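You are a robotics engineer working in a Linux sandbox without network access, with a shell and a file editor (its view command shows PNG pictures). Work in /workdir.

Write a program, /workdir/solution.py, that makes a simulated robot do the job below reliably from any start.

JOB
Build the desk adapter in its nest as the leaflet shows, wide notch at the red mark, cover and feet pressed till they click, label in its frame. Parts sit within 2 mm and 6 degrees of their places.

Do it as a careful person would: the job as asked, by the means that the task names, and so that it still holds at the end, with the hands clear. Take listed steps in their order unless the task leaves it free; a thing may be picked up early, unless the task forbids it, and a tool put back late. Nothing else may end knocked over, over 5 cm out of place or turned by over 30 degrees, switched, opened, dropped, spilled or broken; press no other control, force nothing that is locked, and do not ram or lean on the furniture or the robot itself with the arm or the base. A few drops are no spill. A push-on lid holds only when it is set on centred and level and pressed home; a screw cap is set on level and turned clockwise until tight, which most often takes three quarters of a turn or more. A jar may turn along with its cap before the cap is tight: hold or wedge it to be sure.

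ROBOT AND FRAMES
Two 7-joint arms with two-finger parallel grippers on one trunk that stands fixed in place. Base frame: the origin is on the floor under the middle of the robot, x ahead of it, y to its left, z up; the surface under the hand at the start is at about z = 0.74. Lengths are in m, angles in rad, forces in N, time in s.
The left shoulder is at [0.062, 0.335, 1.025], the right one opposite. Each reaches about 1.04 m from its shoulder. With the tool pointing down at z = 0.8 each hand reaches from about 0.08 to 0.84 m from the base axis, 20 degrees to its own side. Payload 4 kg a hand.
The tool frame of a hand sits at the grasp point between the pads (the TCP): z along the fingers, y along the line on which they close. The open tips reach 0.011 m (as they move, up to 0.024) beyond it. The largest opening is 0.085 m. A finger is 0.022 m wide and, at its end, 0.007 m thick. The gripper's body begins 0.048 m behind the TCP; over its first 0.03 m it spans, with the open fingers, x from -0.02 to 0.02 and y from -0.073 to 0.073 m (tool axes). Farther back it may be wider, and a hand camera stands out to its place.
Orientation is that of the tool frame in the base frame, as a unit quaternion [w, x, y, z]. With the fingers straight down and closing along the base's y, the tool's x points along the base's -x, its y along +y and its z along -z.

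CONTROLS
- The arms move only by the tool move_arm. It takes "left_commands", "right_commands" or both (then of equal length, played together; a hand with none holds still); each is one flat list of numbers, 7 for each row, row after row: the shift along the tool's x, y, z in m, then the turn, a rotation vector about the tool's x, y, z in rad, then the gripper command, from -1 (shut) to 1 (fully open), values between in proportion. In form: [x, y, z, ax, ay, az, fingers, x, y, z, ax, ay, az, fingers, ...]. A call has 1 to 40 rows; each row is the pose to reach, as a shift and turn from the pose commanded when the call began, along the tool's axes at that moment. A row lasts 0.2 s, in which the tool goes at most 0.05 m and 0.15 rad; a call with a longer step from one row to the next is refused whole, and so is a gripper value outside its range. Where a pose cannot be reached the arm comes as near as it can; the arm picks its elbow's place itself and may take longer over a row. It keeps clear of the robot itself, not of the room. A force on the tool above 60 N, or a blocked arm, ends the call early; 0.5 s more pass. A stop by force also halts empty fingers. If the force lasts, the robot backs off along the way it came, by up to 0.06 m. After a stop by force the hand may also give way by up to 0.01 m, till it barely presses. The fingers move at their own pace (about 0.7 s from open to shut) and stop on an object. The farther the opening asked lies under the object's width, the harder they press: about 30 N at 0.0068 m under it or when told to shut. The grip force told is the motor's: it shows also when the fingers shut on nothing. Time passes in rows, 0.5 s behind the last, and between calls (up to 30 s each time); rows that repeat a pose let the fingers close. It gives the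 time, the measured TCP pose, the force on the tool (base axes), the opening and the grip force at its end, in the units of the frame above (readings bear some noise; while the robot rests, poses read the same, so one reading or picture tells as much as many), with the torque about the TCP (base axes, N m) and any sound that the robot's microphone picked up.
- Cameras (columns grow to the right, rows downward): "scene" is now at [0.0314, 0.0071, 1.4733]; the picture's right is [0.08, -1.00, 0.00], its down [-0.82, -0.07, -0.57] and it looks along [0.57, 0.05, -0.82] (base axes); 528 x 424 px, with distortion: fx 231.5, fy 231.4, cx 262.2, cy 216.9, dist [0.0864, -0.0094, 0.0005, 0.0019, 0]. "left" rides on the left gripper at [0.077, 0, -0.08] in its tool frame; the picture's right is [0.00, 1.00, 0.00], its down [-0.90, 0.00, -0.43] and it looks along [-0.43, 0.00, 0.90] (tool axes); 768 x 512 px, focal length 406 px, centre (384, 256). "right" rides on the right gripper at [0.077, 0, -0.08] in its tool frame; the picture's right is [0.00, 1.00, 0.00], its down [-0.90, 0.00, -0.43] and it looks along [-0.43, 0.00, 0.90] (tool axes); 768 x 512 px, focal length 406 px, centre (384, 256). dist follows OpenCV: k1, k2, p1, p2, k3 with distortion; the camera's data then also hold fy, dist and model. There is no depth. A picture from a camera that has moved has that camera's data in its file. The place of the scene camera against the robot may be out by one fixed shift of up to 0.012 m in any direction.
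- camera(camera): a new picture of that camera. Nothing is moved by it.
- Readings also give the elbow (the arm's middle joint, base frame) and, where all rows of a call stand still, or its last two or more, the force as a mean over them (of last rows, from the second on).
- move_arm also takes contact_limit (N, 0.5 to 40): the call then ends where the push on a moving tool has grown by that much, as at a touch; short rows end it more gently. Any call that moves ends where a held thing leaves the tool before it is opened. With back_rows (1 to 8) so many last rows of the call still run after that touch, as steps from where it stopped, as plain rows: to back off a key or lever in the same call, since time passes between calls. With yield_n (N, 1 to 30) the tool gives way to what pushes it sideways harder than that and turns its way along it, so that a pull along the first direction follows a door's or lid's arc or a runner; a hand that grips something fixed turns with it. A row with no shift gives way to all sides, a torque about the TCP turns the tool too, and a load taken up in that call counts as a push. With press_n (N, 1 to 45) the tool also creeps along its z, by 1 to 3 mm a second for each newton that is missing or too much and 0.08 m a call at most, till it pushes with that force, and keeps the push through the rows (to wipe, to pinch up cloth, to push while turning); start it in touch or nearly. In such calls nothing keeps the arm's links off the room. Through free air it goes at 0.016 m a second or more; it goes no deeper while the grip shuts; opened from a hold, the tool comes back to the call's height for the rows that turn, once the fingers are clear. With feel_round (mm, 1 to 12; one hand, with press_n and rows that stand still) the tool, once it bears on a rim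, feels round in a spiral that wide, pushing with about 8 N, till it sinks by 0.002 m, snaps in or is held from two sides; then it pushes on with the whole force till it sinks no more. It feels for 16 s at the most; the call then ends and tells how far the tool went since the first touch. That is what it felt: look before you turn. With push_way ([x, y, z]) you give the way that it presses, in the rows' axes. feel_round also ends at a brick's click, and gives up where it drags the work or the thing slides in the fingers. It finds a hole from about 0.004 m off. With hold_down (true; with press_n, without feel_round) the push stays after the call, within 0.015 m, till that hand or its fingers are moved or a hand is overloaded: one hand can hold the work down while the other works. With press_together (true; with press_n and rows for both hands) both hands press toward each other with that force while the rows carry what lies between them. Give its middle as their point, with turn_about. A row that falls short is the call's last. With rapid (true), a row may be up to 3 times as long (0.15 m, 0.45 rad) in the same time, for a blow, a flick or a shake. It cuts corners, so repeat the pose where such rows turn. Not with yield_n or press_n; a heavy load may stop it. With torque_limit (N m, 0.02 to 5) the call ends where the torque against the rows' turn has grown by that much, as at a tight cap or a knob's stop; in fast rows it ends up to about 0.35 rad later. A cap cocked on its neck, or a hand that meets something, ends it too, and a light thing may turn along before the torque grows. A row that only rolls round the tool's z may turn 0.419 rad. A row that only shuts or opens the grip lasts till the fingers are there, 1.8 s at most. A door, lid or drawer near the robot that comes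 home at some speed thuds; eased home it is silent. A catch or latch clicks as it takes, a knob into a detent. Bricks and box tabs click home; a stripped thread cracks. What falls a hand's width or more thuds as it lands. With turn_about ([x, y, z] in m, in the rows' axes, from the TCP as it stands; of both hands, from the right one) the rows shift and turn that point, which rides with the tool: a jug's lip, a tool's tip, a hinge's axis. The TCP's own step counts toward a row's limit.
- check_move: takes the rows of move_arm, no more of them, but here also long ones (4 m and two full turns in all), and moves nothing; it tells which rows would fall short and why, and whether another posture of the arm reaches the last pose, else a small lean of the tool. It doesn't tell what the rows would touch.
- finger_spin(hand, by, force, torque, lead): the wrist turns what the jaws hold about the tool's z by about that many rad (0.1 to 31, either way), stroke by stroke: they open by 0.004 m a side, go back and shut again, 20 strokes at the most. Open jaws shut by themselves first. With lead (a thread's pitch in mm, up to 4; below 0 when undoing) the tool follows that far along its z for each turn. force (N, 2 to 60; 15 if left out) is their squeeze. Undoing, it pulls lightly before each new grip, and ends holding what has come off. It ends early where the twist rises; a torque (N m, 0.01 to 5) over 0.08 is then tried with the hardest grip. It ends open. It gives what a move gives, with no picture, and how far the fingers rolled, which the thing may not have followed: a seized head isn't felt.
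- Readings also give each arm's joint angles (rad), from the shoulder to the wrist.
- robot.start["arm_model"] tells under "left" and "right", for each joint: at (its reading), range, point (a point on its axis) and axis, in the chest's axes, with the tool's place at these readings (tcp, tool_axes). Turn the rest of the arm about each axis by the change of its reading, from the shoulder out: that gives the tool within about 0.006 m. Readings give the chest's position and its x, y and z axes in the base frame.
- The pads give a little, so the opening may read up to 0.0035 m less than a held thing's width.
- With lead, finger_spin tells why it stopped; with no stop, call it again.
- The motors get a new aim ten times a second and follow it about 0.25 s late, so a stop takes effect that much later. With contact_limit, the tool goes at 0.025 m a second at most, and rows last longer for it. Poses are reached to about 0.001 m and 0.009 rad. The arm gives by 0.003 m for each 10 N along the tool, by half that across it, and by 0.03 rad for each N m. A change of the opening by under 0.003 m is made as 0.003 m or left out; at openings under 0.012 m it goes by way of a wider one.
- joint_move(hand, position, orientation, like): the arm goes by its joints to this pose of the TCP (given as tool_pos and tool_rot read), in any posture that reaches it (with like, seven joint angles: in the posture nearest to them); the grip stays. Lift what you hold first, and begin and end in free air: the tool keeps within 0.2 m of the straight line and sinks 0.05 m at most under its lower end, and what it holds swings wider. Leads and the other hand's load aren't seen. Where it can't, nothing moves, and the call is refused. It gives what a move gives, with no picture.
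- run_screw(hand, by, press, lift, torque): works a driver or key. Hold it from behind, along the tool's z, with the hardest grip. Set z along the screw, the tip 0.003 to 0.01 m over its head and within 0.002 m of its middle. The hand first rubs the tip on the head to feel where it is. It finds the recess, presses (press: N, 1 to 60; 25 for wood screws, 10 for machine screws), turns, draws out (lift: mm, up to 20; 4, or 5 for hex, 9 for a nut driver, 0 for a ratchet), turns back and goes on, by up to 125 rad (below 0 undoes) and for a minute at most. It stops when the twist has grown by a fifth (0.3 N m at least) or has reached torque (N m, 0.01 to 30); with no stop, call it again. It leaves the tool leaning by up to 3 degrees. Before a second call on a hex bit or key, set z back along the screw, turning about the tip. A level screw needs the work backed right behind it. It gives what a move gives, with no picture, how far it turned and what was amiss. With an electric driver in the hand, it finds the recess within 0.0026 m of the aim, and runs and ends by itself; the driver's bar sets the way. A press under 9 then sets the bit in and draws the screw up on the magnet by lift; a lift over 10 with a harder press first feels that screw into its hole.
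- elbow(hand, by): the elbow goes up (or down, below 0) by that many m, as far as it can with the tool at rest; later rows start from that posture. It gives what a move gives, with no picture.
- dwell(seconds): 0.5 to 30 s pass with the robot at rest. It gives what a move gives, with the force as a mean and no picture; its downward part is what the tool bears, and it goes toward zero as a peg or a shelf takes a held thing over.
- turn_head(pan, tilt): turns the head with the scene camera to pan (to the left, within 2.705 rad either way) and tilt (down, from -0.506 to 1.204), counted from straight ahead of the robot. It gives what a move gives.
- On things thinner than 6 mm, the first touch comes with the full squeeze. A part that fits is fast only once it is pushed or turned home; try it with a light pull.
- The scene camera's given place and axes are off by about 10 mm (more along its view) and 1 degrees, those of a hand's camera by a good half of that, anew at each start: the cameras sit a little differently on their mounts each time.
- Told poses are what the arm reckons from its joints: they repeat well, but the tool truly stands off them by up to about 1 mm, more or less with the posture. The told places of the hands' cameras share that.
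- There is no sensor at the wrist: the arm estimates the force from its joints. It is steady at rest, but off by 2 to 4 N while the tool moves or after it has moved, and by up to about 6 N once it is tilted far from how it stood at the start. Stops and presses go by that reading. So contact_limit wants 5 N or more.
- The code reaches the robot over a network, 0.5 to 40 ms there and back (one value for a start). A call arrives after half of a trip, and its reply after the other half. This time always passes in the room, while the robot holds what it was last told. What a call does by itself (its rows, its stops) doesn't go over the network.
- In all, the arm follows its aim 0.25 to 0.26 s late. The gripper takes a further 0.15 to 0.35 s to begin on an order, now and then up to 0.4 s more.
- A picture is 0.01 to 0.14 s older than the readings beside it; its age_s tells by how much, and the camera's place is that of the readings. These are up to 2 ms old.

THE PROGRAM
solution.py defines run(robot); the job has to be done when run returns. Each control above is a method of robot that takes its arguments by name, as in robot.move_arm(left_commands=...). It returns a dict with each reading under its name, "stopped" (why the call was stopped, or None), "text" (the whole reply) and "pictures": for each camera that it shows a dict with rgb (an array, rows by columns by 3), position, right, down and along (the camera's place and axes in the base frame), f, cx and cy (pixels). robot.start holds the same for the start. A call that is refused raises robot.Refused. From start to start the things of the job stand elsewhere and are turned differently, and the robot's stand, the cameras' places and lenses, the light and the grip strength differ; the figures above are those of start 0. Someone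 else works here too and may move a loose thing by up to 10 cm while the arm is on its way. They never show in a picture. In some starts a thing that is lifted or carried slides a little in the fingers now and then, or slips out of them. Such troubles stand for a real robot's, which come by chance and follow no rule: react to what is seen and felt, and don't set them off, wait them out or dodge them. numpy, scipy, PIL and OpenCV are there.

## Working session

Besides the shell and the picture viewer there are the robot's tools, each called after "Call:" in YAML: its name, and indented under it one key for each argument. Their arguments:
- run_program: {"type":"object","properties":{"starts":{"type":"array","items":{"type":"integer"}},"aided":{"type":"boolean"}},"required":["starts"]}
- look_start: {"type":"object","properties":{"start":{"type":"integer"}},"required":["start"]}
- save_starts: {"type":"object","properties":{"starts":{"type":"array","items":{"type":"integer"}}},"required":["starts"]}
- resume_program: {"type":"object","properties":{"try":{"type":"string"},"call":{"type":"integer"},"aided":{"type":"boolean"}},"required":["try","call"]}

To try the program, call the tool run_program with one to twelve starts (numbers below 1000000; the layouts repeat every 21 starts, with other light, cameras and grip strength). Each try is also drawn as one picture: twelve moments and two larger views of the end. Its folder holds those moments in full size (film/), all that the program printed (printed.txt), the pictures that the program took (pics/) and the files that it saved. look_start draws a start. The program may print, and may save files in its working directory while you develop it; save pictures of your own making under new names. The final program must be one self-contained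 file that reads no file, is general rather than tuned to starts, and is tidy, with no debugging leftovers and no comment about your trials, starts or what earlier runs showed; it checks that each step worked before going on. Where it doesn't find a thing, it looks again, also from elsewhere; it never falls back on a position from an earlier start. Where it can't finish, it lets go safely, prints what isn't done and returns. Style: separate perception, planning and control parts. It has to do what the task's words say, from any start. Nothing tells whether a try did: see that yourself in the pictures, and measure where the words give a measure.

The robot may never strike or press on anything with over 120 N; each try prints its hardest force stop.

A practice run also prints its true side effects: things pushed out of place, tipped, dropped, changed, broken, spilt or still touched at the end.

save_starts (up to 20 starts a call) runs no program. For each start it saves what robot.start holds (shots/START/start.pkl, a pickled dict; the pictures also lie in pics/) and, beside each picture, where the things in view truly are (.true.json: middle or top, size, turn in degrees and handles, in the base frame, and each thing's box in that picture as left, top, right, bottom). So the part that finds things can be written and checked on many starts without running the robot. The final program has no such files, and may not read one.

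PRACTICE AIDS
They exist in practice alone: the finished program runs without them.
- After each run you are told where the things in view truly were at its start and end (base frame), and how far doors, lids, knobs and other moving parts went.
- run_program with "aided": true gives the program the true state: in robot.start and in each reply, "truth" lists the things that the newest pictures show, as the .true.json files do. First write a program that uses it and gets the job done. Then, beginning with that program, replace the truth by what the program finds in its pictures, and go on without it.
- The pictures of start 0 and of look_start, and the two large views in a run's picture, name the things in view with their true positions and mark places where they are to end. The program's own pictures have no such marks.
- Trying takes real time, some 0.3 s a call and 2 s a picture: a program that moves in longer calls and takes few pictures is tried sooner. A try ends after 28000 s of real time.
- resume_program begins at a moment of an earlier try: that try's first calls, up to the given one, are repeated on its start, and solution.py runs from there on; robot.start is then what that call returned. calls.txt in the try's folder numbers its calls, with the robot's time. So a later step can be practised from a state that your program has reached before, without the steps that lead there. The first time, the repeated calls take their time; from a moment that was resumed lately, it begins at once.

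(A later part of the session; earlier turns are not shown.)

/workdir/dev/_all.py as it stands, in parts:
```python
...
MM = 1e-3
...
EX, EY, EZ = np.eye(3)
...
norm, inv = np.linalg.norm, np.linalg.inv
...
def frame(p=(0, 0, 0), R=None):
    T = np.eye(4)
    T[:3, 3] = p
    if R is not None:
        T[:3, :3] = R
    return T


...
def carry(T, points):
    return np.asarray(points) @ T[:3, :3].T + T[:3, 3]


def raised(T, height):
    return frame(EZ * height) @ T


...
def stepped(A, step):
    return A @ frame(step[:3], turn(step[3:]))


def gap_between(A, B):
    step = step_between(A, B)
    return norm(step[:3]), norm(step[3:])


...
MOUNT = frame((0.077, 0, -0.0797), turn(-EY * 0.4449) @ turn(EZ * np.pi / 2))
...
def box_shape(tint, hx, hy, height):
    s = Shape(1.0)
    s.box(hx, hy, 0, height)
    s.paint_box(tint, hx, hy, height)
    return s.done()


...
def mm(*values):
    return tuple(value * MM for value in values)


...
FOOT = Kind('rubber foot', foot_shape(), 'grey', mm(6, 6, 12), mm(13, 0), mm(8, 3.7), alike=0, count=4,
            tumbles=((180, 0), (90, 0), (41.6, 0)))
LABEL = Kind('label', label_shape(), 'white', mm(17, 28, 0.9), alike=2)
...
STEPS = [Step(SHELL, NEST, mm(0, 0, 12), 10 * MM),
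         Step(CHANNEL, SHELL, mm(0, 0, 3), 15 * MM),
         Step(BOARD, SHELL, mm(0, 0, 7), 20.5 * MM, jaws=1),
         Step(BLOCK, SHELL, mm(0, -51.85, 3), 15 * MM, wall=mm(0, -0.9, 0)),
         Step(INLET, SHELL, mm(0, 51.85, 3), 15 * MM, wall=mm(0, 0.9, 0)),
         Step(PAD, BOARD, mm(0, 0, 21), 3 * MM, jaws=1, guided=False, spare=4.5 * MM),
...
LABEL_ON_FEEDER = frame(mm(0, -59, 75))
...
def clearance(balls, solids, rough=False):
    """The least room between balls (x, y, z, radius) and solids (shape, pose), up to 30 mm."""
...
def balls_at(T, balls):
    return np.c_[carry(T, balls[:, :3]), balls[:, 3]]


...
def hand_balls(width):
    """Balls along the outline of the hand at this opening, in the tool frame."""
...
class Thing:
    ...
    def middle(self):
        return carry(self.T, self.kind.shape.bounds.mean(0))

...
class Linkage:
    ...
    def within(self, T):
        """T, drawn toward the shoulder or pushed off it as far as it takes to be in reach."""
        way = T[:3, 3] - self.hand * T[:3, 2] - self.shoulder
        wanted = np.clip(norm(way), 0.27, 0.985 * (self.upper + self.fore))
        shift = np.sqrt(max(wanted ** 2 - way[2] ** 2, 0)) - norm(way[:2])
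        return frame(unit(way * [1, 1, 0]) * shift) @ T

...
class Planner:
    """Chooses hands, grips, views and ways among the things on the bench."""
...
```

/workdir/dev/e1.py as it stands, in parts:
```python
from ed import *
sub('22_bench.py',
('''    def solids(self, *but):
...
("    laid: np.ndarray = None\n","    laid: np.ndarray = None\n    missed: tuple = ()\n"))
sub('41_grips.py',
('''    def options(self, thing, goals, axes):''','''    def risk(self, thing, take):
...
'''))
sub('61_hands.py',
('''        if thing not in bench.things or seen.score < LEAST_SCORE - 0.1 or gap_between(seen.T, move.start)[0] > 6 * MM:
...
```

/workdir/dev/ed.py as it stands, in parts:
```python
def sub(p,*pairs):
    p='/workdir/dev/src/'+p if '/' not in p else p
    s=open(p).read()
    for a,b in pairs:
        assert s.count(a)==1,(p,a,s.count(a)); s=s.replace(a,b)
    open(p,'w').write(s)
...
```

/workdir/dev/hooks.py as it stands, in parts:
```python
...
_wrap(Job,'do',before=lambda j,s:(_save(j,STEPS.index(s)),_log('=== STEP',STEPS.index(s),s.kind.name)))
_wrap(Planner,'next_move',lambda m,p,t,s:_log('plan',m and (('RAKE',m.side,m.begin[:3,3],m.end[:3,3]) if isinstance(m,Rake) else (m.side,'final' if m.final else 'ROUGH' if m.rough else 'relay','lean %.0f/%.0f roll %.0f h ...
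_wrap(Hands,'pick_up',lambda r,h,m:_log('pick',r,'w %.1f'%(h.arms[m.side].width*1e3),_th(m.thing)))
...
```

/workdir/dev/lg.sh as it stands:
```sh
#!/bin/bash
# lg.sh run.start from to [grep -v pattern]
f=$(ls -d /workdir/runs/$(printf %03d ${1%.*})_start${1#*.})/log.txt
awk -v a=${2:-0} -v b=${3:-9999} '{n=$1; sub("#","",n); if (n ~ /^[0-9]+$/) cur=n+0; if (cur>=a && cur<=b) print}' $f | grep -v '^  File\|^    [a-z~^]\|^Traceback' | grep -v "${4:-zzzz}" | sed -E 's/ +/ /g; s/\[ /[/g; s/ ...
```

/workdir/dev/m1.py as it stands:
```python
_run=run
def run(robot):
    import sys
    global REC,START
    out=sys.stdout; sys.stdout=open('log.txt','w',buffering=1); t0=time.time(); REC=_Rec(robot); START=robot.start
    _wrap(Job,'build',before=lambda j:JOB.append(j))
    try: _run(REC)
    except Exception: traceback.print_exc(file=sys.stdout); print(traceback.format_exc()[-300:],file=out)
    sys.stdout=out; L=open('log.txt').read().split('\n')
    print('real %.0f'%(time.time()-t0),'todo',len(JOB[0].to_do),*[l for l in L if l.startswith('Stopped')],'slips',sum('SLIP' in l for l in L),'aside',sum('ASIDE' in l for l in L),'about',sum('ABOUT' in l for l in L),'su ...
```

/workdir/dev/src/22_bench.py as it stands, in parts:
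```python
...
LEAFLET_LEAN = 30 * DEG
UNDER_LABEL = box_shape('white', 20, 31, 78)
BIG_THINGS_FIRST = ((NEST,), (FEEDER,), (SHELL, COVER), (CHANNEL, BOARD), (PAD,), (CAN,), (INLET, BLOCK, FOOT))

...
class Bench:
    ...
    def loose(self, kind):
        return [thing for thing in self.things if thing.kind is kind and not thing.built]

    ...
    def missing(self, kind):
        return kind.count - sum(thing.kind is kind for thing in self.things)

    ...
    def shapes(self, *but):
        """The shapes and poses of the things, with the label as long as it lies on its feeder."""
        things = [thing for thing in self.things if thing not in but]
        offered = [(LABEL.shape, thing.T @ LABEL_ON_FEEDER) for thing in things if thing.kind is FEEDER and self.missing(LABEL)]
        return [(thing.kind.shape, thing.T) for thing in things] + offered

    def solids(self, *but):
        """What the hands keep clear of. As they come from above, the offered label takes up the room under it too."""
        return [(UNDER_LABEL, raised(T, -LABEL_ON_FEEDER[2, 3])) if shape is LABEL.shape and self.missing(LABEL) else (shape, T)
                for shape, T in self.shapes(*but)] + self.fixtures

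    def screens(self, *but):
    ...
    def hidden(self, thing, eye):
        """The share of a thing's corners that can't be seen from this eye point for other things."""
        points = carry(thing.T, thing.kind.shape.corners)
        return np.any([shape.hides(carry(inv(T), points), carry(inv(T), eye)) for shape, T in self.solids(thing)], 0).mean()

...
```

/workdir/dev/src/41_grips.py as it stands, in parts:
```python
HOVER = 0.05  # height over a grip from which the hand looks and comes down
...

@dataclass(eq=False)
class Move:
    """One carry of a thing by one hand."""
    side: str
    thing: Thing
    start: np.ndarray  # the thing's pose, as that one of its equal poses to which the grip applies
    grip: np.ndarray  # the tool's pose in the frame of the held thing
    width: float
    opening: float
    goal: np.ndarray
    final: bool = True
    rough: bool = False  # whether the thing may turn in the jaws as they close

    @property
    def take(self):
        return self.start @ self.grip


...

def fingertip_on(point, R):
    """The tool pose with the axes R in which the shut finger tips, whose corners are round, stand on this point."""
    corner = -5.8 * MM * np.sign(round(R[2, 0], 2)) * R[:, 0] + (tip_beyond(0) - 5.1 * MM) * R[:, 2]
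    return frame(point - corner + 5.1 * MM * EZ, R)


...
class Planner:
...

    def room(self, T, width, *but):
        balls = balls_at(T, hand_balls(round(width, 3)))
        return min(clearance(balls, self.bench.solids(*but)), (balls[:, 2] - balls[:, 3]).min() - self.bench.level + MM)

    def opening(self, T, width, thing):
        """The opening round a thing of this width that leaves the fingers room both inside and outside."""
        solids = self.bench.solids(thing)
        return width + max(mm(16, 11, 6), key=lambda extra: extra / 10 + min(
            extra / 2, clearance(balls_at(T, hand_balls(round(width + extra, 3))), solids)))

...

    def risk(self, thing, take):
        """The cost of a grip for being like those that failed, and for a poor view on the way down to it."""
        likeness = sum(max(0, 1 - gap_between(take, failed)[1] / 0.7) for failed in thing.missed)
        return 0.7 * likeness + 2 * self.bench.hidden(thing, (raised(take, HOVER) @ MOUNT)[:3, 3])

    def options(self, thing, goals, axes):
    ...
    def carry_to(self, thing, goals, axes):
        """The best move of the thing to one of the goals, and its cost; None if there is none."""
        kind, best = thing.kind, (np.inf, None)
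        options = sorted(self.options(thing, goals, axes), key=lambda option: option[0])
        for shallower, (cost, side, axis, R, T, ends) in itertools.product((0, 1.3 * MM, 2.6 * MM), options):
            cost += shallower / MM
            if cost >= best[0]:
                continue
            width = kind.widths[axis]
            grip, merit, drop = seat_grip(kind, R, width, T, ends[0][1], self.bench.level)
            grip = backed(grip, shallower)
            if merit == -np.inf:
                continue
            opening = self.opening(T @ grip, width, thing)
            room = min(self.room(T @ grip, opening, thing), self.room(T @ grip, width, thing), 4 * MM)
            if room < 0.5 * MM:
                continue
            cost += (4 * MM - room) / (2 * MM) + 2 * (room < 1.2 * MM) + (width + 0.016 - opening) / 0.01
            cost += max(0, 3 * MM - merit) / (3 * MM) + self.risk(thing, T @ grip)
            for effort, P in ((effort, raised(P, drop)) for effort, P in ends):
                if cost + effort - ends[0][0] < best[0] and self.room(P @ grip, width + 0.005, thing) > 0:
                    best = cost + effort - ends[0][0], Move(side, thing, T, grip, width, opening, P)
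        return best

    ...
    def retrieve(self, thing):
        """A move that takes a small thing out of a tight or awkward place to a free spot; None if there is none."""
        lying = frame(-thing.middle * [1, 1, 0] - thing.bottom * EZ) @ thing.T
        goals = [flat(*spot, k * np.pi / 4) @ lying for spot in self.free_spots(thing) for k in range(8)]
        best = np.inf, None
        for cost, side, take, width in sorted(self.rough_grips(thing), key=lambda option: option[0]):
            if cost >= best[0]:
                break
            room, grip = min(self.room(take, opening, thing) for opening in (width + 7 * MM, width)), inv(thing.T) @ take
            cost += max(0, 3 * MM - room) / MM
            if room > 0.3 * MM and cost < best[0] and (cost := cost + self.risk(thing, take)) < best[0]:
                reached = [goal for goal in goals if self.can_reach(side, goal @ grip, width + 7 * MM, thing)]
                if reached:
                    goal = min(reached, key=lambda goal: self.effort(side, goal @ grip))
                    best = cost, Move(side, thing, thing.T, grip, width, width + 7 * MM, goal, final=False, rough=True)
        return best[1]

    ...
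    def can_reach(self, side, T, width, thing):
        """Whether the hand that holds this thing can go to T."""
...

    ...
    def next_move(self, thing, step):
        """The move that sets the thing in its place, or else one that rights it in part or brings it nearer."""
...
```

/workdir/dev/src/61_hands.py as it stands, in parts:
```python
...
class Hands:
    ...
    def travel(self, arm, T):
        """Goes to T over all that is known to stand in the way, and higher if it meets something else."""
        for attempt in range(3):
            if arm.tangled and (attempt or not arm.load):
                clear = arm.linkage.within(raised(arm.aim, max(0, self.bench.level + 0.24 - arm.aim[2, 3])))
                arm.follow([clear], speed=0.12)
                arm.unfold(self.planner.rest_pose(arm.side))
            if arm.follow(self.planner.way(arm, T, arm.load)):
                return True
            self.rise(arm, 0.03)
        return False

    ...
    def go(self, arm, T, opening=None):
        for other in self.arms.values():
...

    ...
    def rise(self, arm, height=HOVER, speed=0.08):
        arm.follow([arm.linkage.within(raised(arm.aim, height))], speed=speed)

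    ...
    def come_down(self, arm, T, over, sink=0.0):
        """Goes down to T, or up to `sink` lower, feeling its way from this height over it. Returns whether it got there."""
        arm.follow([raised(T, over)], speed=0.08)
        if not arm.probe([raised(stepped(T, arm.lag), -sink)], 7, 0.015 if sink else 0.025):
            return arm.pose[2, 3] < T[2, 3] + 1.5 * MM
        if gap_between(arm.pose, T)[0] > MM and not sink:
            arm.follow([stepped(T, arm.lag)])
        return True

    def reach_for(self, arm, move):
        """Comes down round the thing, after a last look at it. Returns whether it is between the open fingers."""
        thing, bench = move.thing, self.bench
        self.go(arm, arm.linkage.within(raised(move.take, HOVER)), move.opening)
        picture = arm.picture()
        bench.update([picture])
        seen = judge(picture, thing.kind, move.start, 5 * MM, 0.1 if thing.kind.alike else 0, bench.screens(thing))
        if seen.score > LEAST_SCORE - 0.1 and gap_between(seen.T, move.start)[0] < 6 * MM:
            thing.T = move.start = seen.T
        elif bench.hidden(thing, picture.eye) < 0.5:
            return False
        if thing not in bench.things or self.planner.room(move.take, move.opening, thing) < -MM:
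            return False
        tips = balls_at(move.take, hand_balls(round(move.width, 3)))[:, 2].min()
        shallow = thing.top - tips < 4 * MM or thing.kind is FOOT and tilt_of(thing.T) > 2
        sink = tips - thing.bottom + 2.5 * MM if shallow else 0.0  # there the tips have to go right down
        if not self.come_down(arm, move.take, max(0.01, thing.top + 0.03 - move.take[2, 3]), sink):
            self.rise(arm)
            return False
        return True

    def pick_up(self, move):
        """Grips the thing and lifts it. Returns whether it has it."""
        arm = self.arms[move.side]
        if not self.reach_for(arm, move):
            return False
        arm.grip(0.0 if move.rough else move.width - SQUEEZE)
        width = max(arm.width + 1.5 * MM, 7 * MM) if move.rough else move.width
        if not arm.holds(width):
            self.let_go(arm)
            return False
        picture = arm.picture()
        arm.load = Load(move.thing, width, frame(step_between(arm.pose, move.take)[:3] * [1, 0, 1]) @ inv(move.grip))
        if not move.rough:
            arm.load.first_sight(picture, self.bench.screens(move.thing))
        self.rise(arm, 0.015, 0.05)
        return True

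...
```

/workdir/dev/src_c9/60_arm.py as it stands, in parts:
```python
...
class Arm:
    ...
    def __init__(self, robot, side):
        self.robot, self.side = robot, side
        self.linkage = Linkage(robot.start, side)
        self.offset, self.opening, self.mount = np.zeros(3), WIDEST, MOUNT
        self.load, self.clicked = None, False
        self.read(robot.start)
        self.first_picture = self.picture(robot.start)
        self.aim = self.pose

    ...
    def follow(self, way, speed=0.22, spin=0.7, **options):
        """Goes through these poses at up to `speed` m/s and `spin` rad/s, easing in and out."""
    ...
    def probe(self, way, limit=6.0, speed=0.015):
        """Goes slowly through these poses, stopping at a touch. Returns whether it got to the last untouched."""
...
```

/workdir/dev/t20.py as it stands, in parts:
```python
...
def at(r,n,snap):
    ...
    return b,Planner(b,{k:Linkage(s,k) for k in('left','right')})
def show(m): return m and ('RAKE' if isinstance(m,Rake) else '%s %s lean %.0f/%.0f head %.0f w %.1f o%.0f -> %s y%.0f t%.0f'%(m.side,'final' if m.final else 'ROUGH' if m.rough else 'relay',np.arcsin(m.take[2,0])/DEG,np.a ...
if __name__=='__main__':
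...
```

```bash
cd /workdir/dev; cat > e2.py <<'E'
from ed import *
sub('22_bench.py',
('''    def solids(self, *but):
        """What the hands keep clear of. As they come from above, the offered label takes up the room under it too."""
        return [(UNDER_LABEL, raised(T, -LABEL_ON_FEEDER[2, 3])) if shape is LABEL.shape and self.missing(LABEL) else (shape, T)
                for shape, T in self.shapes(*but)] + self.fixtures
''','''    def solids(self, *but, slanted=False):
        """What a hand keeps clear of. Unless it comes in slanted, the offered label takes up the room under it too."""
        room = AROUND_LABEL if slanted else UNDER_LABEL
        return [(room, raised(T, 4 * MM - room.bounds[1, 2])) if shape is LABEL.shape and self.missing(LABEL) else (shape, T)
                for shape, T in self.shapes(*but)] + self.fixtures
'''),
("UNDER_LABEL = box_shape('white', 20, 31, 78)\n","UNDER_LABEL, AROUND_LABEL = (box_shape('white', 22, 33, height) for height in (79, 9))\n"),
("for shape, T in self.solids(thing)], 0).mean()","for shape, T in solids], 0).mean()"),
('''        points = carry(thing.T, thing.kind.shape.corners)
        return np.any''','''        points, solids = carry(thing.T, thing.kind.shape.corners), self.solids(thing, slanted=True)
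        return np.any'''))
sub('41_grips.py',
('''    rough: bool = False  # whether the thing may turn in the jaws as they close
''','''    rough: bool = False  # whether the thing may turn in the jaws as they close
    slanted: bool = False  # whether the hand comes and goes along its fingers, to get under something
'''),
('''@dataclass(eq=False)
class Rake:''','''@dataclass(eq=False)
class Rake:'''),
('''def fingertip_on(''','''def way_out(take, slanted):
    """The way along which the hand leaves a grip, at the rate at which it gets clear."""
    return -1.5 * take[:3, 2] if slanted else EZ


def fingertip_on('''),
('''    def room(self, T, width, *but):
        balls = balls_at(T, hand_balls(round(width, 3)))
        return min(clearance(balls, self.bench.solids(*but)), (balls[:, 2] - balls[:, 3]).min() - self.bench.level + MM)
''','''    def room(self, T, width, *but, slanted=False):
        balls, solids = balls_at(T, hand_balls(round(width, 3))), self.bench.solids(*but, slanted=slanted)
        return min(clearance(balls, solids), (balls[:, 2] - balls[:, 3]).min() - self.bench.level + MM)

    def access(self, thing, take, *widths):
        """The room for the hand in a grip as it closes, and whether it has to come in slanted to have that."""
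        room = min(self.room(take, width, thing) for width in widths)
        if room < 2 * MM:
            more = min(self.room(take, width, thing, slanted=True) for width in widths)
            if more > room + MM and self.room(frame(HOVER * way_out(take, True)) @ take, max(widths)) > 3 * MM:
                return more, True
        return room, False
'''),
("        solids = self.bench.solids(thing)\n        return width","        solids = self.bench.solids(thing, slanted=True)\n        return width"),
('''    def risk(self, thing, take):
        """The cost of a grip for being like those that failed, and for a poor view on the way down to it."""
        likeness = sum(max(0, 1 - gap_between(take, failed)[1] / 0.7) for failed in thing.missed)
        return 0.7 * likeness + 2 * self.bench.hidden(thing, (raised(take, HOVER) @ MOUNT)[:3, 3])
''','''    def risk(self, thing, take, slanted):
        """The cost of a grip for being like those that failed, and for a poor view on the way to it."""
        likeness = sum(max(0, 1 - gap_between(take, failed)[1] / 0.7) for failed in thing.missed)
        return 0.7 * likeness + 2 * self.bench.hidden(thing, (take @ MOUNT)[:3, 3] + HOVER * way_out(take, slanted))
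'''),
('''            room = min(self.room(T @ grip, opening, thing), self.room(T @ grip, width, thing), 4 * MM)
''','''            room, slanted = self.access(thing, T @ grip, opening, width)
'''),
("cost += (4 * MM - room) / (2 * MM)","cost += max(0, 4 * MM - room) / (2 * MM)"),
("self.risk(thing, T @ grip)","self.risk(thing, T @ grip, slanted)"),
("Move(side, thing, T, grip, width, opening, P)","Move(side, thing, T, grip, width, opening, P, slanted=slanted)"),
('''            room, grip = min(self.room(take, opening, thing) for opening in (width + 7 * MM, width)), inv(thing.T) @ take
''','''            opening, grip = width + 7 * MM, inv(thing.T) @ take
            room, slanted = self.access(thing, take, opening, width)
'''),
("self.risk(thing, take))","self.risk(thing, take, slanted))"),
("self.can_reach(side, goal @ grip, width + 7 * MM, thing)","self.can_reach(side, goal @ grip, opening, thing)"),
("Move(side, thing, thing.T, grip, width, width + 7 * MM, goal, final=False, rough=True)","Move(side, thing, thing.T, grip, width, opening, goal, final=False, rough=True, slanted=slanted)"))
sub('60_arm.py',
('''        self.load, self.clicked = None, False
''','''        self.load, self.clicked, self.way_out = None, False, EZ
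'''))
sub('61_hands.py',
('''higher if it meets something else."""
''','''higher if it meets something else."""
        arm.way_out = EZ
'''),
("arm.follow([arm.linkage.within(raised(arm.aim, height))], speed=speed)","arm.follow([arm.linkage.within(frame(height * arm.way_out) @ arm.aim)], speed=speed)"),
("        arm.follow([raised(T, over)], speed=0.08)\n        if not arm.probe([raised(stepped(T, arm.lag), -sink)]","        arm.follow([frame(over * arm.way_out) @ T], speed=0.08)\n        if not arm.probe([raised(stepped(T, arm.lag), -sink)]"),
('''        thing, bench = move.thing, self.bench
        self.go(arm, arm.linkage.within(raised(move.take, HOVER)), move.opening)
        picture = arm.picture()
''','''        thing, bench, way = move.thing, self.bench, way_out(move.take, move.slanted)
        self.go(arm, arm.linkage.within(frame(HOVER * way) @ move.take), move.opening)
        arm.way_out, picture = way, arm.picture()
'''),
("self.planner.room(move.take, move.opening, thing) < -MM","self.planner.room(move.take, move.opening, thing, slanted=move.slanted) < -MM"),
("        self.rise(arm, 0.015, 0.05)\n","        self.rise(arm, HOVER if move.slanted else 0.015, 0.05)\n"))
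E
python e2.py; grep -n "unfold\|\.follow\|rise(" src/62_label.py | head -30; sed -i "s/yaw_of(m.take)\/DEG/np.arctan2(m.take[1,0],m.take[0,0])\/DEG/; s/'final' if m.final else/'S-'*m.slanted+('final' if m.final else/; s/else 'relay',np/else 'relay'),np/" t20.py; python - <<'E'
from t20 import *
b,pl=at('35.96',398,9); t=min(b.loose(FOOT),key=lambda t:norm(t.middle[:2]-[.428,.402])); T0=t.T
for dx,dy in ((0,0),(0,-15),(4,-15),(6,-10),(10,-10),(20,-10),(20,14),(25,10),(25,-42),(-10,-10)):
    t.T=frame(mm(dx,dy,0))@T0; t.missed=()
    for i in range(3):
        t0=time.time(); m=pl.next_move(t,STEPS[9]); print(dx,dy,show(m),m and not isinstance(m,Rake) and 'hid %.2f room %.1f'%(b.hidden(t,(m.take@MOUNT)[:3,3]+HOVER*way_out(m.take,m.slanted)),pl.room(m.take,m.opening,t,slanted=m.slanted)*1e3),'%.1f'%(time.time()-t0))
        if not m or isinstance(m,Rake) or dx or dy: break
        t.missed+=(m.take,)
E
```

```text
37:        if not (arm.unfold(arm.linkage.within(raised(ready, 0.15))) and self.watch(label.T) and self.sight()):
39:        arm.follow([raised(ready, 0.04)], speed=0.12)
41:            arm.follow([frame(EZ * (arm.aim - ready)[2, 3]) @ ready], speed=0.05)
45:        arm.follow([label.T @ frame(mm(0, -40, 12)) @ inv(label.T) @ arm.aim], speed=0.03)
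54:        self.hands.rise(self.watcher, 0.06, 0.2)
55:        self.arm.follow([raised(self.arm.aim, 0.025), raised(over, 0.045), over], speed=0.12)
70:                arm.follow([raised(aim, height)], speed=0.03)
81:        watcher.follow([raised(T, 0.025), raised(T, 7 * MM)], speed=0.06)
106:            self.hands.rise(self.watcher, 0.025, 0.05)
107:            self.hands.rise(self.arm, 5 * MM, 0.03)
110:        self.arm.follow([backed(self.arm.aim, 0.04)], speed=0.1)
116:        self.hands.rise(self.watcher)
118:        self.hands.rise(self.arm, self.bench.level + 0.23 - self.arm.aim[2, 3], 0.15)
119:        self.arm.unfold(self.hands.planner.rest_pose(self.arm.side))
0 0 left S-final lean -22/-22 head 153 w 13.0 o16 -> [658. 154.] y22 t0 hid 0.00 room 5.8 0.7
0 0 left S-final lean 22/22 head -27 w 13.0 o16 -> [658. 154.] y-136 t0 hid 0.25 room 5.8 0.8
0 0 left S-final lean -22/-22 head 153 w 13.0 o16 -> [658. 154.] y22 t0 hid 0.00 room 5.8 0.9
0 -15 right S-final lean 30/30 head 18 w 13.0 o16 -> [658. 154.] y-91 t0 hid 0.00 room 5.2 1.0
4 -15 right S-final lean 30/30 head 18 w 13.0 o11 -> [658. 154.] y-91 t0 hid 0.00 room 2.8 1.5
6 -10 right S-final lean 30/30 head 18 w 13.0 o6 -> [658. 154.] y-91 t0 hid 0.00 room 1.6 5.5
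10 -10 left S-ROUGH lean -38/-38 head 120 w 12.9 o7 -> [440.   5.] y86 t0 hid 0.00 room 3.3 10.9
20 -10 left S-ROUGH lean -38/-38 head 135 w 12.9 o7 -> [440.   5.] y86 t0 hid 0.00 room 3.3 10.9
20 14 left S-final lean 30/30 head -49 w 13.0 o11 -> [658. 154.] y-136 t0 hid 0.00 room 3.1 1.4
25 10 left S-ROUGH lean 38/38 head -30 w 12.9 o7 -> [440.   5.] y41 t0 hid 0.00 room 3.3 12.3
25 -42 right S-ROUGH lean 38/38 head 30 w 12.9 o7 -> [440.   5.] y41 t0 hid 0.00 room 2.4 14.3
-10 -10 left final lean -15/-15 head 176 w 13.0 o16 -> [658. 154.] y22 t0 hid 0.00 room 4.7 0.7
```

```bash
cd /workdir/dev; cat x_inv.py cfg.py build.py; ls
```

```text
def run(robot):
    import sys
    out=sys.stdout; sys.stdout=open('log.txt','w',buffering=1)
    job,i=_load(robot,SNAP); h=job.hands; R=[]
    def tr(p):
        c=[t for t in _truth('foot')]
        return min(c,key=lambda t:norm(np.array(t[1])-p)) if c else None
    for k in range(NN):
        try:
            t=job.locate(FOOT)
            if tilt_of(t.T)<2: R.append('not inverted'); break
            m=h.planner.next_move(t,STEPS[i]); arm=h.arms[m.side]
            if not h.reach_for(arm,m): R.append('no reach'); continue
            arm.picture(); a=tr(t.middle); tips=balls_at(arm.pose,hand_balls(round(m.width,3)))[:,2].min()
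            arm.grip(m.width-SQUEEZE); w=arm.width; arm.picture(); b=tr(t.middle)
            f=lambda q: q and (carry(inv(arm.pose),np.array(q[1]))*1e3).round(1)
            R.append('%s w%.1f tips%.1f est%s true%s after%s plan%s'%(m.side[0],w*1e3,tips*1e3,f((0,t.middle)),f(a),f(b),(carry(inv(m.take),t.middle)*1e3).round(1)))
            arm.grip(m.opening); h.rise(arm); t.fallen=True
        except GaveUp as e: R.append(str(e)); break
    h.stand_clear()
    sys.stdout=out; print(*R,sep='\n')
SNAP='/workdir/runs/026_start3/snap11.pk'; NN=6
"""python build.py [tail.py]: joins src/*.py (and a dev tail) into solution.py"""
import sys,glob
def source(): return '\n\n'.join(open(f).read().rstrip('\n')+'\n' for f in sorted(glob.glob('/workdir/dev/src/*.py')))
if __name__=='__main__':
    s=source()+''.join('\n\n'+open(t).read() for t in sys.argv[1:])
    compile(s,'solution.py','exec'); open('/workdir/solution.py','w').write(s); print(s.count('\n'),'lines')
__pycache__
_all.py
ba0.py
base.py
build.py
cal.py
cfg.py
col.py
data.py
drop.py
e1.py
e2.py
e3.py
e4.py
e5.py
e6.py
e7.py
e8.py
e9.py
ed.py
hooks.py
lay.py
layouts.pk
lg.sh
lib.py
m1.py
m_fing.py
m_fit.py
m_nest.py
m_parts.py
maps.py
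mont.py
nest_left.pk
nest_right.pk
o.py
ov.py
pfit.py
pm.py
rect.py
scenes.png
show.py
src
src_c6
src_c7
src_c8
src_c9
st1.py
st2.py
t1.py
t10.py
t11.py
t12.py
t13.py
t14.py
t15.py
t16.py
t17.py
t18.py
t19.py
t2.py
t20.py
t21.py
t22.py
t23.py
t24.py
t3.py
t4.py
t5.py
t6.py
t7.py
t8.py
t9.py
t_bench.py
t_find.py
t_plan.py
tab.py
tab.txt
tail.py
v.png
v1.png
v2.png
v3.png
vis.py
x0.pk
x1.py
x_inv.py
x_label1.py
x_label2.py
x_label3.py
x_label4.py
x_label5.py
```

```bash
cd /workdir/dev; sed -i "s/(m.side,'final' if m.final else 'ROUGH' if m.rough else 'relay',/(m.side,'S-'*m.slanted+('final' if m.final else 'ROUGH' if m.rough else 'relay'),/" hooks.py; python build.py tail.py hooks.py m1.py
```

```text
2570 lines
```

Call:
run_program:
  starts: [117,138,119,118,125,130]

```text
start 117: the program ran to its end; ended at 581 s after 363 calls; force stops 0; side effects: none; picture: runs/036_start117/film.png
truly, at the start (base frame, m): lower shell middle [0.373, -0.097, 0.749], turned 169.0 degrees; shield channel middle [0.622, -0.113, 0.752], turned 92.0 degrees; finished circuit board middle [0.676, -0.011, 0.75], turned -144.0 degrees; grey inlet middle [0.484, 0.024, 0.752], turned 99.0 degrees; orange output block middle [0.763, -0.027, 0.752], turned -66.0 degrees; blue thermal pad middle [0.709, 0.278, 0.759], turned -57.0 degrees; copper shield can middle [0.468, -0.045, 0.752], turned -138.0 degrees; rating label middle [0.471, 0.388, 0.816], turned -90.0 degrees; desk adapter cover middle [0.505, 0.236, 0.75], turned 89.0 degrees; rubber foot middle [0.59, 0.28, 0.746], turned -83.0 degrees; rubber foot middle [0.43, 0.402, 0.746], turned -138.0 degrees; rubber foot middle [0.445, 0.175, 0.746], turned -133.0 degrees; rubber foot middle [0.73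, 0.066, 0.746], turned 164.0 degrees; label feeder middle [0.526, 0.388, 0.777], turned -90.0 degrees; small parts holder middle [0.684, 0.316, 0.749], turned -57.0 degrees; mains inlet middle [0.532, 0.558, 0.758], turned -90.0 degrees
truly, at the end (base frame, m): lower shell middle [0.611, 0.134, 0.761], turned -90.0 degrees; grey inlet middle [0.664, 0.134, 0.767], turned -90.0 degrees; rating label middle [0.611, 0.134, 0.791], turned -90.0 degrees; desk adapter cover middle [0.611, 0.134, 0.78], turned -90.0 degrees; rubber foot middle [0.562, 0.153, 0.793], turned -174.0 degrees; rubber foot middle [0.66, 0.115, 0.793], turned -114.0 degrees; rubber foot middle [0.562, 0.115, 0.793], turned 136.0 degrees; rubber foot middle [0.66, 0.153, 0.793], turned -148.0 degrees; label feeder middle [0.526, 0.387, 0.777], turned -90.0 degrees; mains inlet middle [0.532, 0.558, 0.758], turned -90.0 degrees; green capacitor middle [0.532, 0.603, 0.76], turned -90.0 degrees; brown capacitor middle [0.596, 0.571, 0.764], turned -90.0 degrees; blue film capacitor middle [0.532, 0.648, 0.757], turned -90.0 degrees; pink parts holder middle [0.6, 0.603, 0.745], turned -90.0 degrees; yellow transformer middle [0.662, 0.565, 0.762], turned -90.0 degrees; heat sink middle [0.662, 0.645, 0.762], turned -90.0 degrees
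real 941 todo 0 slips 0 aside 1 about 0 surveys 1

start 138: the program ran to its end; ended at 569 s after 354 calls; force stops 0; side effects: none; picture: runs/036_start138/film.png
truly, at the start (base frame, m): lower shell middle [0.373, -0.097, 0.749], turned 169.0 degrees; shield channel middle [0.622, -0.113, 0.752], turned 92.0 degrees; finished circuit board middle [0.676, -0.011, 0.75], turned -144.0 degrees; grey inlet middle [0.484, 0.024, 0.752], turned 99.0 degrees; orange output block middle [0.763, -0.027, 0.752], turned -66.0 degrees; blue thermal pad middle [0.709, 0.278, 0.759], turned -57.0 degrees; copper shield can middle [0.468, -0.045, 0.752], turned -138.0 degrees; rating label middle [0.471, 0.388, 0.816], turned -90.0 degrees; desk adapter cover middle [0.505, 0.236, 0.75], turned 89.0 degrees; rubber foot middle [0.59, 0.28, 0.746], turned -83.0 degrees; rubber foot middle [0.43, 0.402, 0.746], turned -138.0 degrees; rubber foot middle [0.445, 0.175, 0.746], turned -133.0 degrees; rubber foot middle [0.73, 0.066, 0.746], turned 164.0 degrees; label feeder middle [0.526, 0.388, 0.777], turned -90.0 degrees; small parts holder middle [0.684, 0.316, 0.749], turned -57.0 degrees; mains inlet middle [0.532, 0.558, 0.758], turned -90.0 degrees
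truly, at the end (base frame, m): lower shell middle [0.611, 0.134, 0.761], turned -90.0 degrees; grey inlet middle [0.664, 0.134, 0.767], turned -90.0 degrees; rating label middle [0.611, 0.134, 0.791], turned -91.0 degrees; desk adapter cover middle [0.611, 0.134, 0.78], turned -90.0 degrees; rubber foot middle [0.66, 0.153, 0.793], turned -171.0 degrees; rubber foot middle [0.66, 0.115, 0.793], turned 128.0 degrees; rubber foot middle [0.562, 0.115, 0.793], turned 140.0 degrees; rubber foot middle [0.562, 0.153, 0.793], turned 11.0 degrees; label feeder middle [0.526, 0.388, 0.777], turned -90.0 degrees; mains inlet middle [0.532, 0.558, 0.758], turned -90.0 degrees; brown capacitor middle [0.596, 0.571, 0.764], turned -90.0 degrees; blue film capacitor middle [0.532, 0.648, 0.757], turned -90.0 degrees; pink parts holder middle [0.6, 0.603, 0.745], turned -90.0 degrees; yellow transformer middle [0.662, 0.565, 0.762], turned -90.0 degrees; heat sink middle [0.662, 0.645, 0.762], turned -90.0 degrees; small parts holder middle [0.684, 0.316, 0.749], turned -57.0 degrees
real 882 todo 0 slips 0 aside 0 about 0 surveys 1

start 119: the program ran to its end; ended at 636 s after 395 calls; force stops 0; side effects: none; picture: runs/036_start119/film.png
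truly, at the start (base frame, m): lower shell middle [0.58, -0.018, 0.749], turned -92.0 degrees; shield channel middle [0.854, -0.103, 0.752], turned -166.0 degrees; finished circuit board middle [0.407, -0.065, 0.75], turned -111.0 degrees; grey inlet middle [0.441, 0.117, 0.752], turned -174.0 degrees; orange output block middle [0.459, 0.061, 0.752], turned 1.0 degrees; blue thermal pad middle [0.682, 0.227, 0.759], turned -113.0 degrees; copper shield can middle [0.502, -0.107, 0.752], turned 101.0 degrees; rating label middle [0.498, 0.422, 0.816], turned -76.0 degrees; desk adapter cover middle [0.513, 0.267, 0.75], turned -86.0 degrees; rubber foot middle [0.372, 0.148, 0.746], turned 177.0 degrees; rubber foot middle [0.48, 0.097, 0.746], turned -52.0 degrees; rubber foot middle [0.453, 0.371, 0.746], turned 64.0 degrees; rubber foot middle [0.604, 0.263, 0.746], turned -138.0 degrees; label feeder middle [0.551, 0.436, 0.777], turned -76.0 degrees; small parts holder middle [0.7, 0.269, 0.749], turned -113.0 degrees; mains inlet middle [0.532, 0.558, 0.758], turned -90.0 degrees
truly, at the end (base frame, m): lower shell middle [0.611, 0.134, 0.761], turned -90.0 degrees; grey inlet middle [0.664, 0.134, 0.767], turned -89.0 degrees; rating label middle [0.612, 0.134, 0.791], turned -89.0 degrees; desk adapter cover middle [0.611, 0.134, 0.78], turned -89.0 degrees; rubber foot middle [0.562, 0.115, 0.793], turned 170.0 degrees; rubber foot middle [0.561, 0.153, 0.793], turned -145.0 degrees; rubber foot middle [0.66, 0.116, 0.793], turned -155.0 degrees; rubber foot middle [0.659, 0.154, 0.793], turned 128.0 degrees; label feeder middle [0.551, 0.436, 0.777], turned -76.0 degrees; mains inlet middle [0.532, 0.558, 0.758], turned -90.0 degrees; brown capacitor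 middle [0.596, 0.571, 0.764], turned -90.0 degrees; blue film capacitor middle [0.532, 0.648, 0.757], turned -90.0 degrees; pink parts holder middle [0.6, 0.603, 0.745], turned -90.0 degrees; yellow transformer middle [0.662, 0.565, 0.762], turned -90.0 degrees; heat sink middle [0.662, 0.645, 0.762], turned -90.0 degrees; small parts holder middle [0.7, 0.269, 0.749], turned -113.0 degrees
real 1011 todo 0 slips 1 aside 2 about 2 surveys 1

start 118: the program ran to its end; ended at 796 s after 470 calls; force stops 0; side effects: none; picture: runs/036_start118/film.png
truly, at the start (base frame, m): lower shell middle [0.538, -0.159, 0.749], turned 75.0 degrees; shield channel middle [0.563, -0.268, 0.752], turned 121.0 degrees; finished circuit board middle [0.746, -0.088, 0.75], turned 113.0 degrees; grey inlet middle [0.711, -0.192, 0.752], turned -6.0 degrees; orange output block middle [0.481, -0.049, 0.752], turned 148.0 degrees; blue thermal pad middle [0.77, 0.133, 0.759], turned -93.0 degrees; copper shield can middle [0.66, -0.33, 0.752], turned 3.0 degrees; rating label middle [0.555, 0.306, 0.816], turned -85.0 degrees; desk adapter cover middle [0.542, 0.162, 0.75], turned 168.0 degrees; rubber foot middle [0.499, 0.324, 0.746], turned -5.0 degrees; rubber foot middle [0.653, 0.136, 0.746], turned 161.0 degrees; rubber foot middle [0.34, 0.159, 0.746], turned -168.0 degrees; rubber foot middle [0.687, 0.2, 0.746], turned -55.0 degrees; label feeder middle [0.61, 0.311, 0.777], turned -85.0 degrees
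truly, at the end (base frame, m): lower shell middle [0.661, 0.035, 0.761], turned -90.0 degrees; rating label middle [0.653, 0.032, 0.791], turned -98.0 degrees; desk adapter cover middle [0.661, 0.035, 0.78], turned -90.0 degrees; rubber foot middle [0.71, 0.053, 0.793], turned -50.0 degrees; rubber foot middle [0.71, 0.015, 0.793], turned -86.0 degrees; rubber foot middle [0.612, 0.054, 0.793], turned 100.0 degrees; rubber foot middle [0.612, 0.016, 0.793], turned -149.0 degrees; mains inlet middle [0.582, 0.458, 0.758], turned -90.0 degrees; blue film capacitor middle [0.582, 0.548, 0.757], turned -90.0 degrees; label feeder middle [0.61, 0.311, 0.777], turned -85.0 degrees; brown capacitor middle [0.646, 0.471, 0.764], turned -90.0 degrees; pink parts holder middle [0.65, 0.503, 0.745], turned -90.0 degrees; yellow transformer middle [0.712, 0.465, 0.762], turned -90.0 degrees; heat sink middle [0.712, 0.545, 0.762], turned -90.0 degrees
real 1276 todo 1 Stopped: the label does not lie true in its frame. Not done: label. slips 0 aside 3 about 0 surveys 1

start 125: the program ran to its end; ended at 1090 s after 646 calls; force stops 0; side effects: none; picture: runs/036_start125/film.png
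truly, at the start (base frame, m): lower shell middle [0.457, -0.079, 0.749], turned 179.0 degrees; shield channel middle [0.712, -0.193, 0.752], turned -24.0 degrees; finished circuit board middle [0.587, -0.129, 0.75], turned -119.0 degrees; grey inlet middle [0.488, -0.215, 0.752], turned -31.0 degrees; orange output block middle [0.514, -0.274, 0.752], turned -75.0 degrees; blue thermal pad middle [0.715, 0.095, 0.759], turned -90.0 degrees; copper shield can middle [0.45, -0.33, 0.752], turned 86.0 degrees; rating label middle [0.519, 0.273, 0.816], turned -83.0 degrees; desk adapter cover middle [0.433, 0.126, 0.75], turned -61.0 degrees; rubber foot middle [0.401, 0.042, 0.746], turned 156.0 degrees; rubber foot middle [0.551, 0.182, 0.746], turned 8.0 degrees; rubber foot middle [0.589, 0.065, 0.746], turned -39.0 degrees; rubber foot middle [0.6, 0.111, 0.746], turned 174.0 degrees; label feeder middle [0.573, 0.279, 0.777], turned -83.0 degrees; small parts holder middle [0.715, 0.14, 0.749], turned -90.0 degrees; mains inlet middle [0.532, 0.408, 0.758], turned -90.0 degrees
truly, at the end (base frame, m): lower shell middle [0.611, -0.015, 0.761], turned -90.0 degrees; grey inlet middle [0.664, -0.015, 0.767], turned -90.0 degrees; rating label middle [0.611, -0.015, 0.791], turned -90.0 degrees; desk adapter cover middle [0.611, -0.015, 0.78], turned -90.0 degrees; rubber foot middle [0.66, 0.004, 0.793], turned 56.0 degrees; rubber foot middle [0.562, 0.004, 0.793], turned 102.0 degrees; rubber foot middle [0.562, -0.034, 0.793], turned 146.0 degrees; rubber foot middle [0.66, -0.034, 0.793], turned -97.0 degrees; mains inlet middle [0.532, 0.408, 0.758], turned -90.0 degrees; blue film capacitor middle [0.532, 0.498, 0.757], turned -90.0 degrees; brown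 capacitor middle [0.596, 0.421, 0.764], turned -90.0 degrees; pink parts holder middle [0.6, 0.453, 0.745], turned -90.0 degrees; label feeder middle [0.573, 0.279, 0.777], turned -83.0 degrees; yellow transformer middle [0.662, 0.415, 0.762], turned -90.0 degrees; heat sink middle [0.662, 0.495, 0.762], turned -90.0 degrees
real 1611 todo 0 slips 0 aside 5 about 0 surveys 1

start 130: the program ran to its end; ended at 717 s after 427 calls; force stops 0; side effects: none; picture: runs/036_start130/film.png
truly, at the start (base frame, m): lower shell middle [0.61, -0.178, 0.749], turned 4.0 degrees; shield channel middle [0.417, 0.028, 0.752], turned -98.0 degrees; finished circuit board middle [0.564, 0.23, 0.75], turned -100.0 degrees; grey inlet middle [0.542, -0.219, 0.752], turned 40.0 degrees; orange output block middle [0.741, 0.05, 0.752], turned 94.0 degrees; blue thermal pad middle [0.715, 0.195, 0.759], turned -90.0 degrees; copper shield can middle [0.688, -0.154, 0.752], turned 57.0 degrees; rating label middle [0.45, 0.361, 0.816], turned -80.0 degrees; desk adapter cover middle [0.447, 0.142, 0.75], turned 170.0 degrees; rubber foot middle [0.751, 0.131, 0.746], turned 126.0 degrees; rubber foot middle [0.718, 0.055, 0.746], turned -25.0 degrees; rubber foot middle [0.71, 0.357, 0.746], turned -58.0 degrees; rubber foot middle [0.646, 0.171, 0.746], turned -174.0 degrees; label feeder middle [0.504, 0.37, 0.777], turned -80.0 degrees; small parts holder middle [0.715, 0.24, 0.749], turned -90.0 degrees; mains inlet middle [0.532, 0.508, 0.758], turned -90.0 degrees
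truly, at the end (base frame, m): lower shell middle [0.611, 0.085, 0.761], turned -90.0 degrees; grey inlet middle [0.664, 0.084, 0.767], turned -90.0 degrees; rating label middle [0.612, 0.085, 0.791], turned -89.0 degrees; desk adapter cover middle [0.611, 0.085, 0.78], turned -90.0 degrees; rubber foot middle [0.66, 0.066, 0.793], turned 83.0 degrees; rubber foot middle [0.562, 0.066, 0.793], turned -12.0 degrees; rubber foot middle [0.562, 0.104, 0.793], turned -154.0 degrees; rubber foot middle [0.66, 0.104, 0.793], turned 101.0 degrees; label feeder middle [0.504, 0.37, 0.777], turned -80.0 degrees; mains inlet middle [0.532, 0.508, 0.758], turned -90.0 degrees; green capacitor middle [0.532, 0.553, 0.76], turned -90.0 degrees; blue film capacitor middle [0.532, 0.598, 0.757], turned -90.0 degrees; brown capacitor middle [0.596, 0.521, 0.764], turned -90.0 degrees; pink parts holder middle [0.6, 0.553, 0.745], turned -90.0 degrees; yellow transformer middle [0.662, 0.515, 0.762], turned -90.0 degrees; heat sink middle [0.662, 0.595, 0.762], turned -90.0 degrees
real 1116 todo 0 slips 0 aside 0 about 1 surveys 1
```

```bash
cd /workdir/dev; grep -n "=== LABEL" ../runs/036_start118/log.txt; n=$(grep "=== LABEL" ../runs/036_start118/log.txt | awk '{print $1}'); W=190 ./lg.sh 36.118 $n 999; grep -h "ASIDE\|=== STEP" ../runs/036_start{118,119,125,117}/log.txt | awk '{print $1,$3,$4,$5,$6,$7}' | grep -B1 ASIDE | grep -v "^--" | tr '\n' ';'
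```

```text
249: 403   674 === LABEL
 403 674 inspect True [0.0 1. 0.6 -0.0 -0.0 -0.] m0.8 free [0.2 1.2 1.3 -0.4 -0.8 0.1] m0.8 tint 1.00/16
 403 674 === LABEL
 405 677 close True feeder [613.6 310.0 737.9] y-85 t0 s0.8 m0.33
 407 687 UNFOLD True right [0.721, 0.958, -0.01, 1.913, 0.421, -1.319, 1.466]
 411 695 probe True F [0.7 -1.4 -0.7] end [0.3 0.0 -0.7]
 413 698 probe True F [-0.2 -0.4 -1.2] end [0.1 -0.0 -0.7]
 416 702 L take True [515.8 302.3 825.3] [0.2 0.8 -0.0 0.1 -0.0 -0.3]
 #425 {'contact_limit': 5}  touch
 425 716 probe False F [0.2 -1.5 -0.1] end [0.3 -0.0 2.8]
 425 716 L down True lead [-0.4 0.3 0.9] at [-0.2 0.5 1.4 -0.0 -0.0 0.9]
 #427 {'contact_limit': 5}  touch
 427 720 probe False F [0.9 0.1 3.2] end [1.2 0.1 5.5]
 429 722 L pin [-0.4 1.5 1.4] F [-3.9 3.5 19.6]
 #438 {'contact_limit': 5}  touch
 438 731 probe False F [1.3 -0.8 0.6] end [0.0 -0.0 3.0]
 438 731 L down True lead [-0.4 -0.2 0.6] at [0.4 -0.1 1.9 0.4 0.0 0.8]
 #440 {'contact_limit': 5}  touch
 440 734 probe False F [0.2 0.1 1.5] end [-0.7 -1.5 5.9]
 442 736 L pin [-0.3 0.5 1.3] F [-4.5 2.8 20.9]
 448 755 UNFOLD True right [-0.298, 0.141, 0.073, 1.88, -0.012, 1.124, 0.377]
 #451 {'contact_limit': 6}  touch
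 451 762 probe False F [0.9 -0.7 2.8] end [-0.4 0.5 5.4]
 453 766 PRESS False
 #456 {'contact_limit': 6}  touch
 456 770 probe False F [0.6 -0.4 2.4] end [-0.5 -0.4 4.8]
 458 774 PRESS False
 #461 {'contact_limit': 6}  touch
 461 778 probe False F [1.6 0.9 2.5] end [0.3 0.1 7.3]
 463 782 PRESS False
 465 784 inspect False [0.6 2.3 0.0 -0.0 0. -0.1] m0.4 free [0.1 4.2 5.7 -0.9 1.4 -0.3] m0.5 tint 0.80/25
 467 788 inspect False [-1.2 1.7 0.0 -0. -0.0 -0.1] m0.5 free [-0.4 1.5 2.1 -3.0 1.2 -1.3] m0.4 tint 0.69/25
 469 793 inspect False [0.1 1.5 1.3 -1.5 -5.0 -1.0] m0.5 free [0.8 1.4 0.2 -4.1 -4.7 -2.7] m0.5 tint 0.70/25
Stopped: the label does not lie true in its frame. Not done: label.
36 === STEP 1 shield channel;68 ASIDE    ;94 ASIDE    ;248 === STEP 7 cover ;282 ASIDE    ;146 === STEP 6 shield can;162 ASIDE    ;259 === STEP 10 rubber foot;293 ASIDE    ;242 === STEP 7 cover ;276 ASIDE    ;349 === STEP 9 rubber foot;371 ASIDE    ;398 ASIDE    ;425 ASIDE    ;488 === STEP 11 rubber foot;544 ASIDE    ;191 === STEP 8 rubber foot;215 ASIDE    ;
```

```bash
cd /workdir/dev; ls ../runs/036_start118/ | grep "^p04[2-6]" | tr '\n' ' '; cat pm.py; ls ../runs/036_start118/film; tail -45 ../runs/036_start118/calls.txt | cut -c1-150 | head -30
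```

```text
p0420.pk p0422.pk p0424.pk p0429.pk p0433.pk p0435.pk p0437.pk p0442.pk p0465.pk p0467.pk p0469.pk """pm.py run n n n [-b x0,y0,x1,y1] [-s scale] [-c cols]: montage of saved pictures"""
import pickle,cv2,numpy as np,glob,sys
a=sys.argv[1:]; o={}
while len(a)>3 and a[-2].startswith('-'): o[a[-2]]=a[-1]; a=a[:-2]
r,_,s=a[0].partition('.'); d=glob.glob('/workdir/runs/%03d_start%s'%(int(r),s or '*'))[0]
x0,y0,x1,y1=eval(o.get('-b','0,0,768,512')); c=int(o.get('-c',3)); ims=[]
import os
for n in a[1:]:
    n=str(min((int(os.path.basename(f)[1:5]) for f in glob.glob(d+'/p????.pk')),key=lambda k:abs(k-int(n)-0.1)))
    im=cv2.imdecode(pickle.load(open(d+'/p%04d.pk'%int(n),'rb'))['jpg'],1)[y0:y1,x0:x1,::-1]
    im=cv2.resize((255*(im/255.)**float(o.get('-g',.8))).astype('u1'),None,fx=float(o.get('-s',1)),fy=float(o.get('-s',1)),interpolation=cv2.INTER_CUBIC)
    ims.append(cv2.putText(im,n,(4,16),0,.5,(0,255,255),1))
c=min(c,len(ims)); ims+=[ims[0]*0]*(-len(ims)%c)
cv2.imwrite('/workdir/dev/v.png',np.vstack([np.hstack(ims[k:k+c]) for k in range(0,len(ims),c)]))
00_0s.png
01_25s.png
02_74s.png
03_106s.png
04_157s.png
05_199s.png
06_250s.png
07_313s.png
08_390s.png
09_525s.png
10_655s.png
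11_796s.png
426 717.7 s move_arm
427 719.6 s move_arm
428 721.7 s move_arm
429 721.8 s camera
430 723.4 s move_arm
431 724.6 s move_arm
432 725.7 s move_arm
433 725.8 s camera
434 727.0 s move_arm
435 727.0 s camera
436 728.4 s move_arm
437 728.5 s camera
438 730.7 s move_arm
439 732.6 s move_arm
440 734.4 s move_arm
441 736.5 s move_arm
442 736.5 s camera
443 737.9 s move_arm
444 739.4 s move_arm
445 741.2 s move_arm
446 744.7 s move_arm
447 746.9 s move_arm
448 754.8 s joint_move
449 758.5 s move_arm
450 759.8 s move_arm
451 761.9 s move_arm
452 764.0 s move_arm
453 765.8 s move_arm
454 766.7 s move_arm
455 768.1 s move_arm
```

```bash
cd /workdir/dev; python pm.py 36.118 429 437 442 465 -c 2 -s 1
```

```text
(no output)
```

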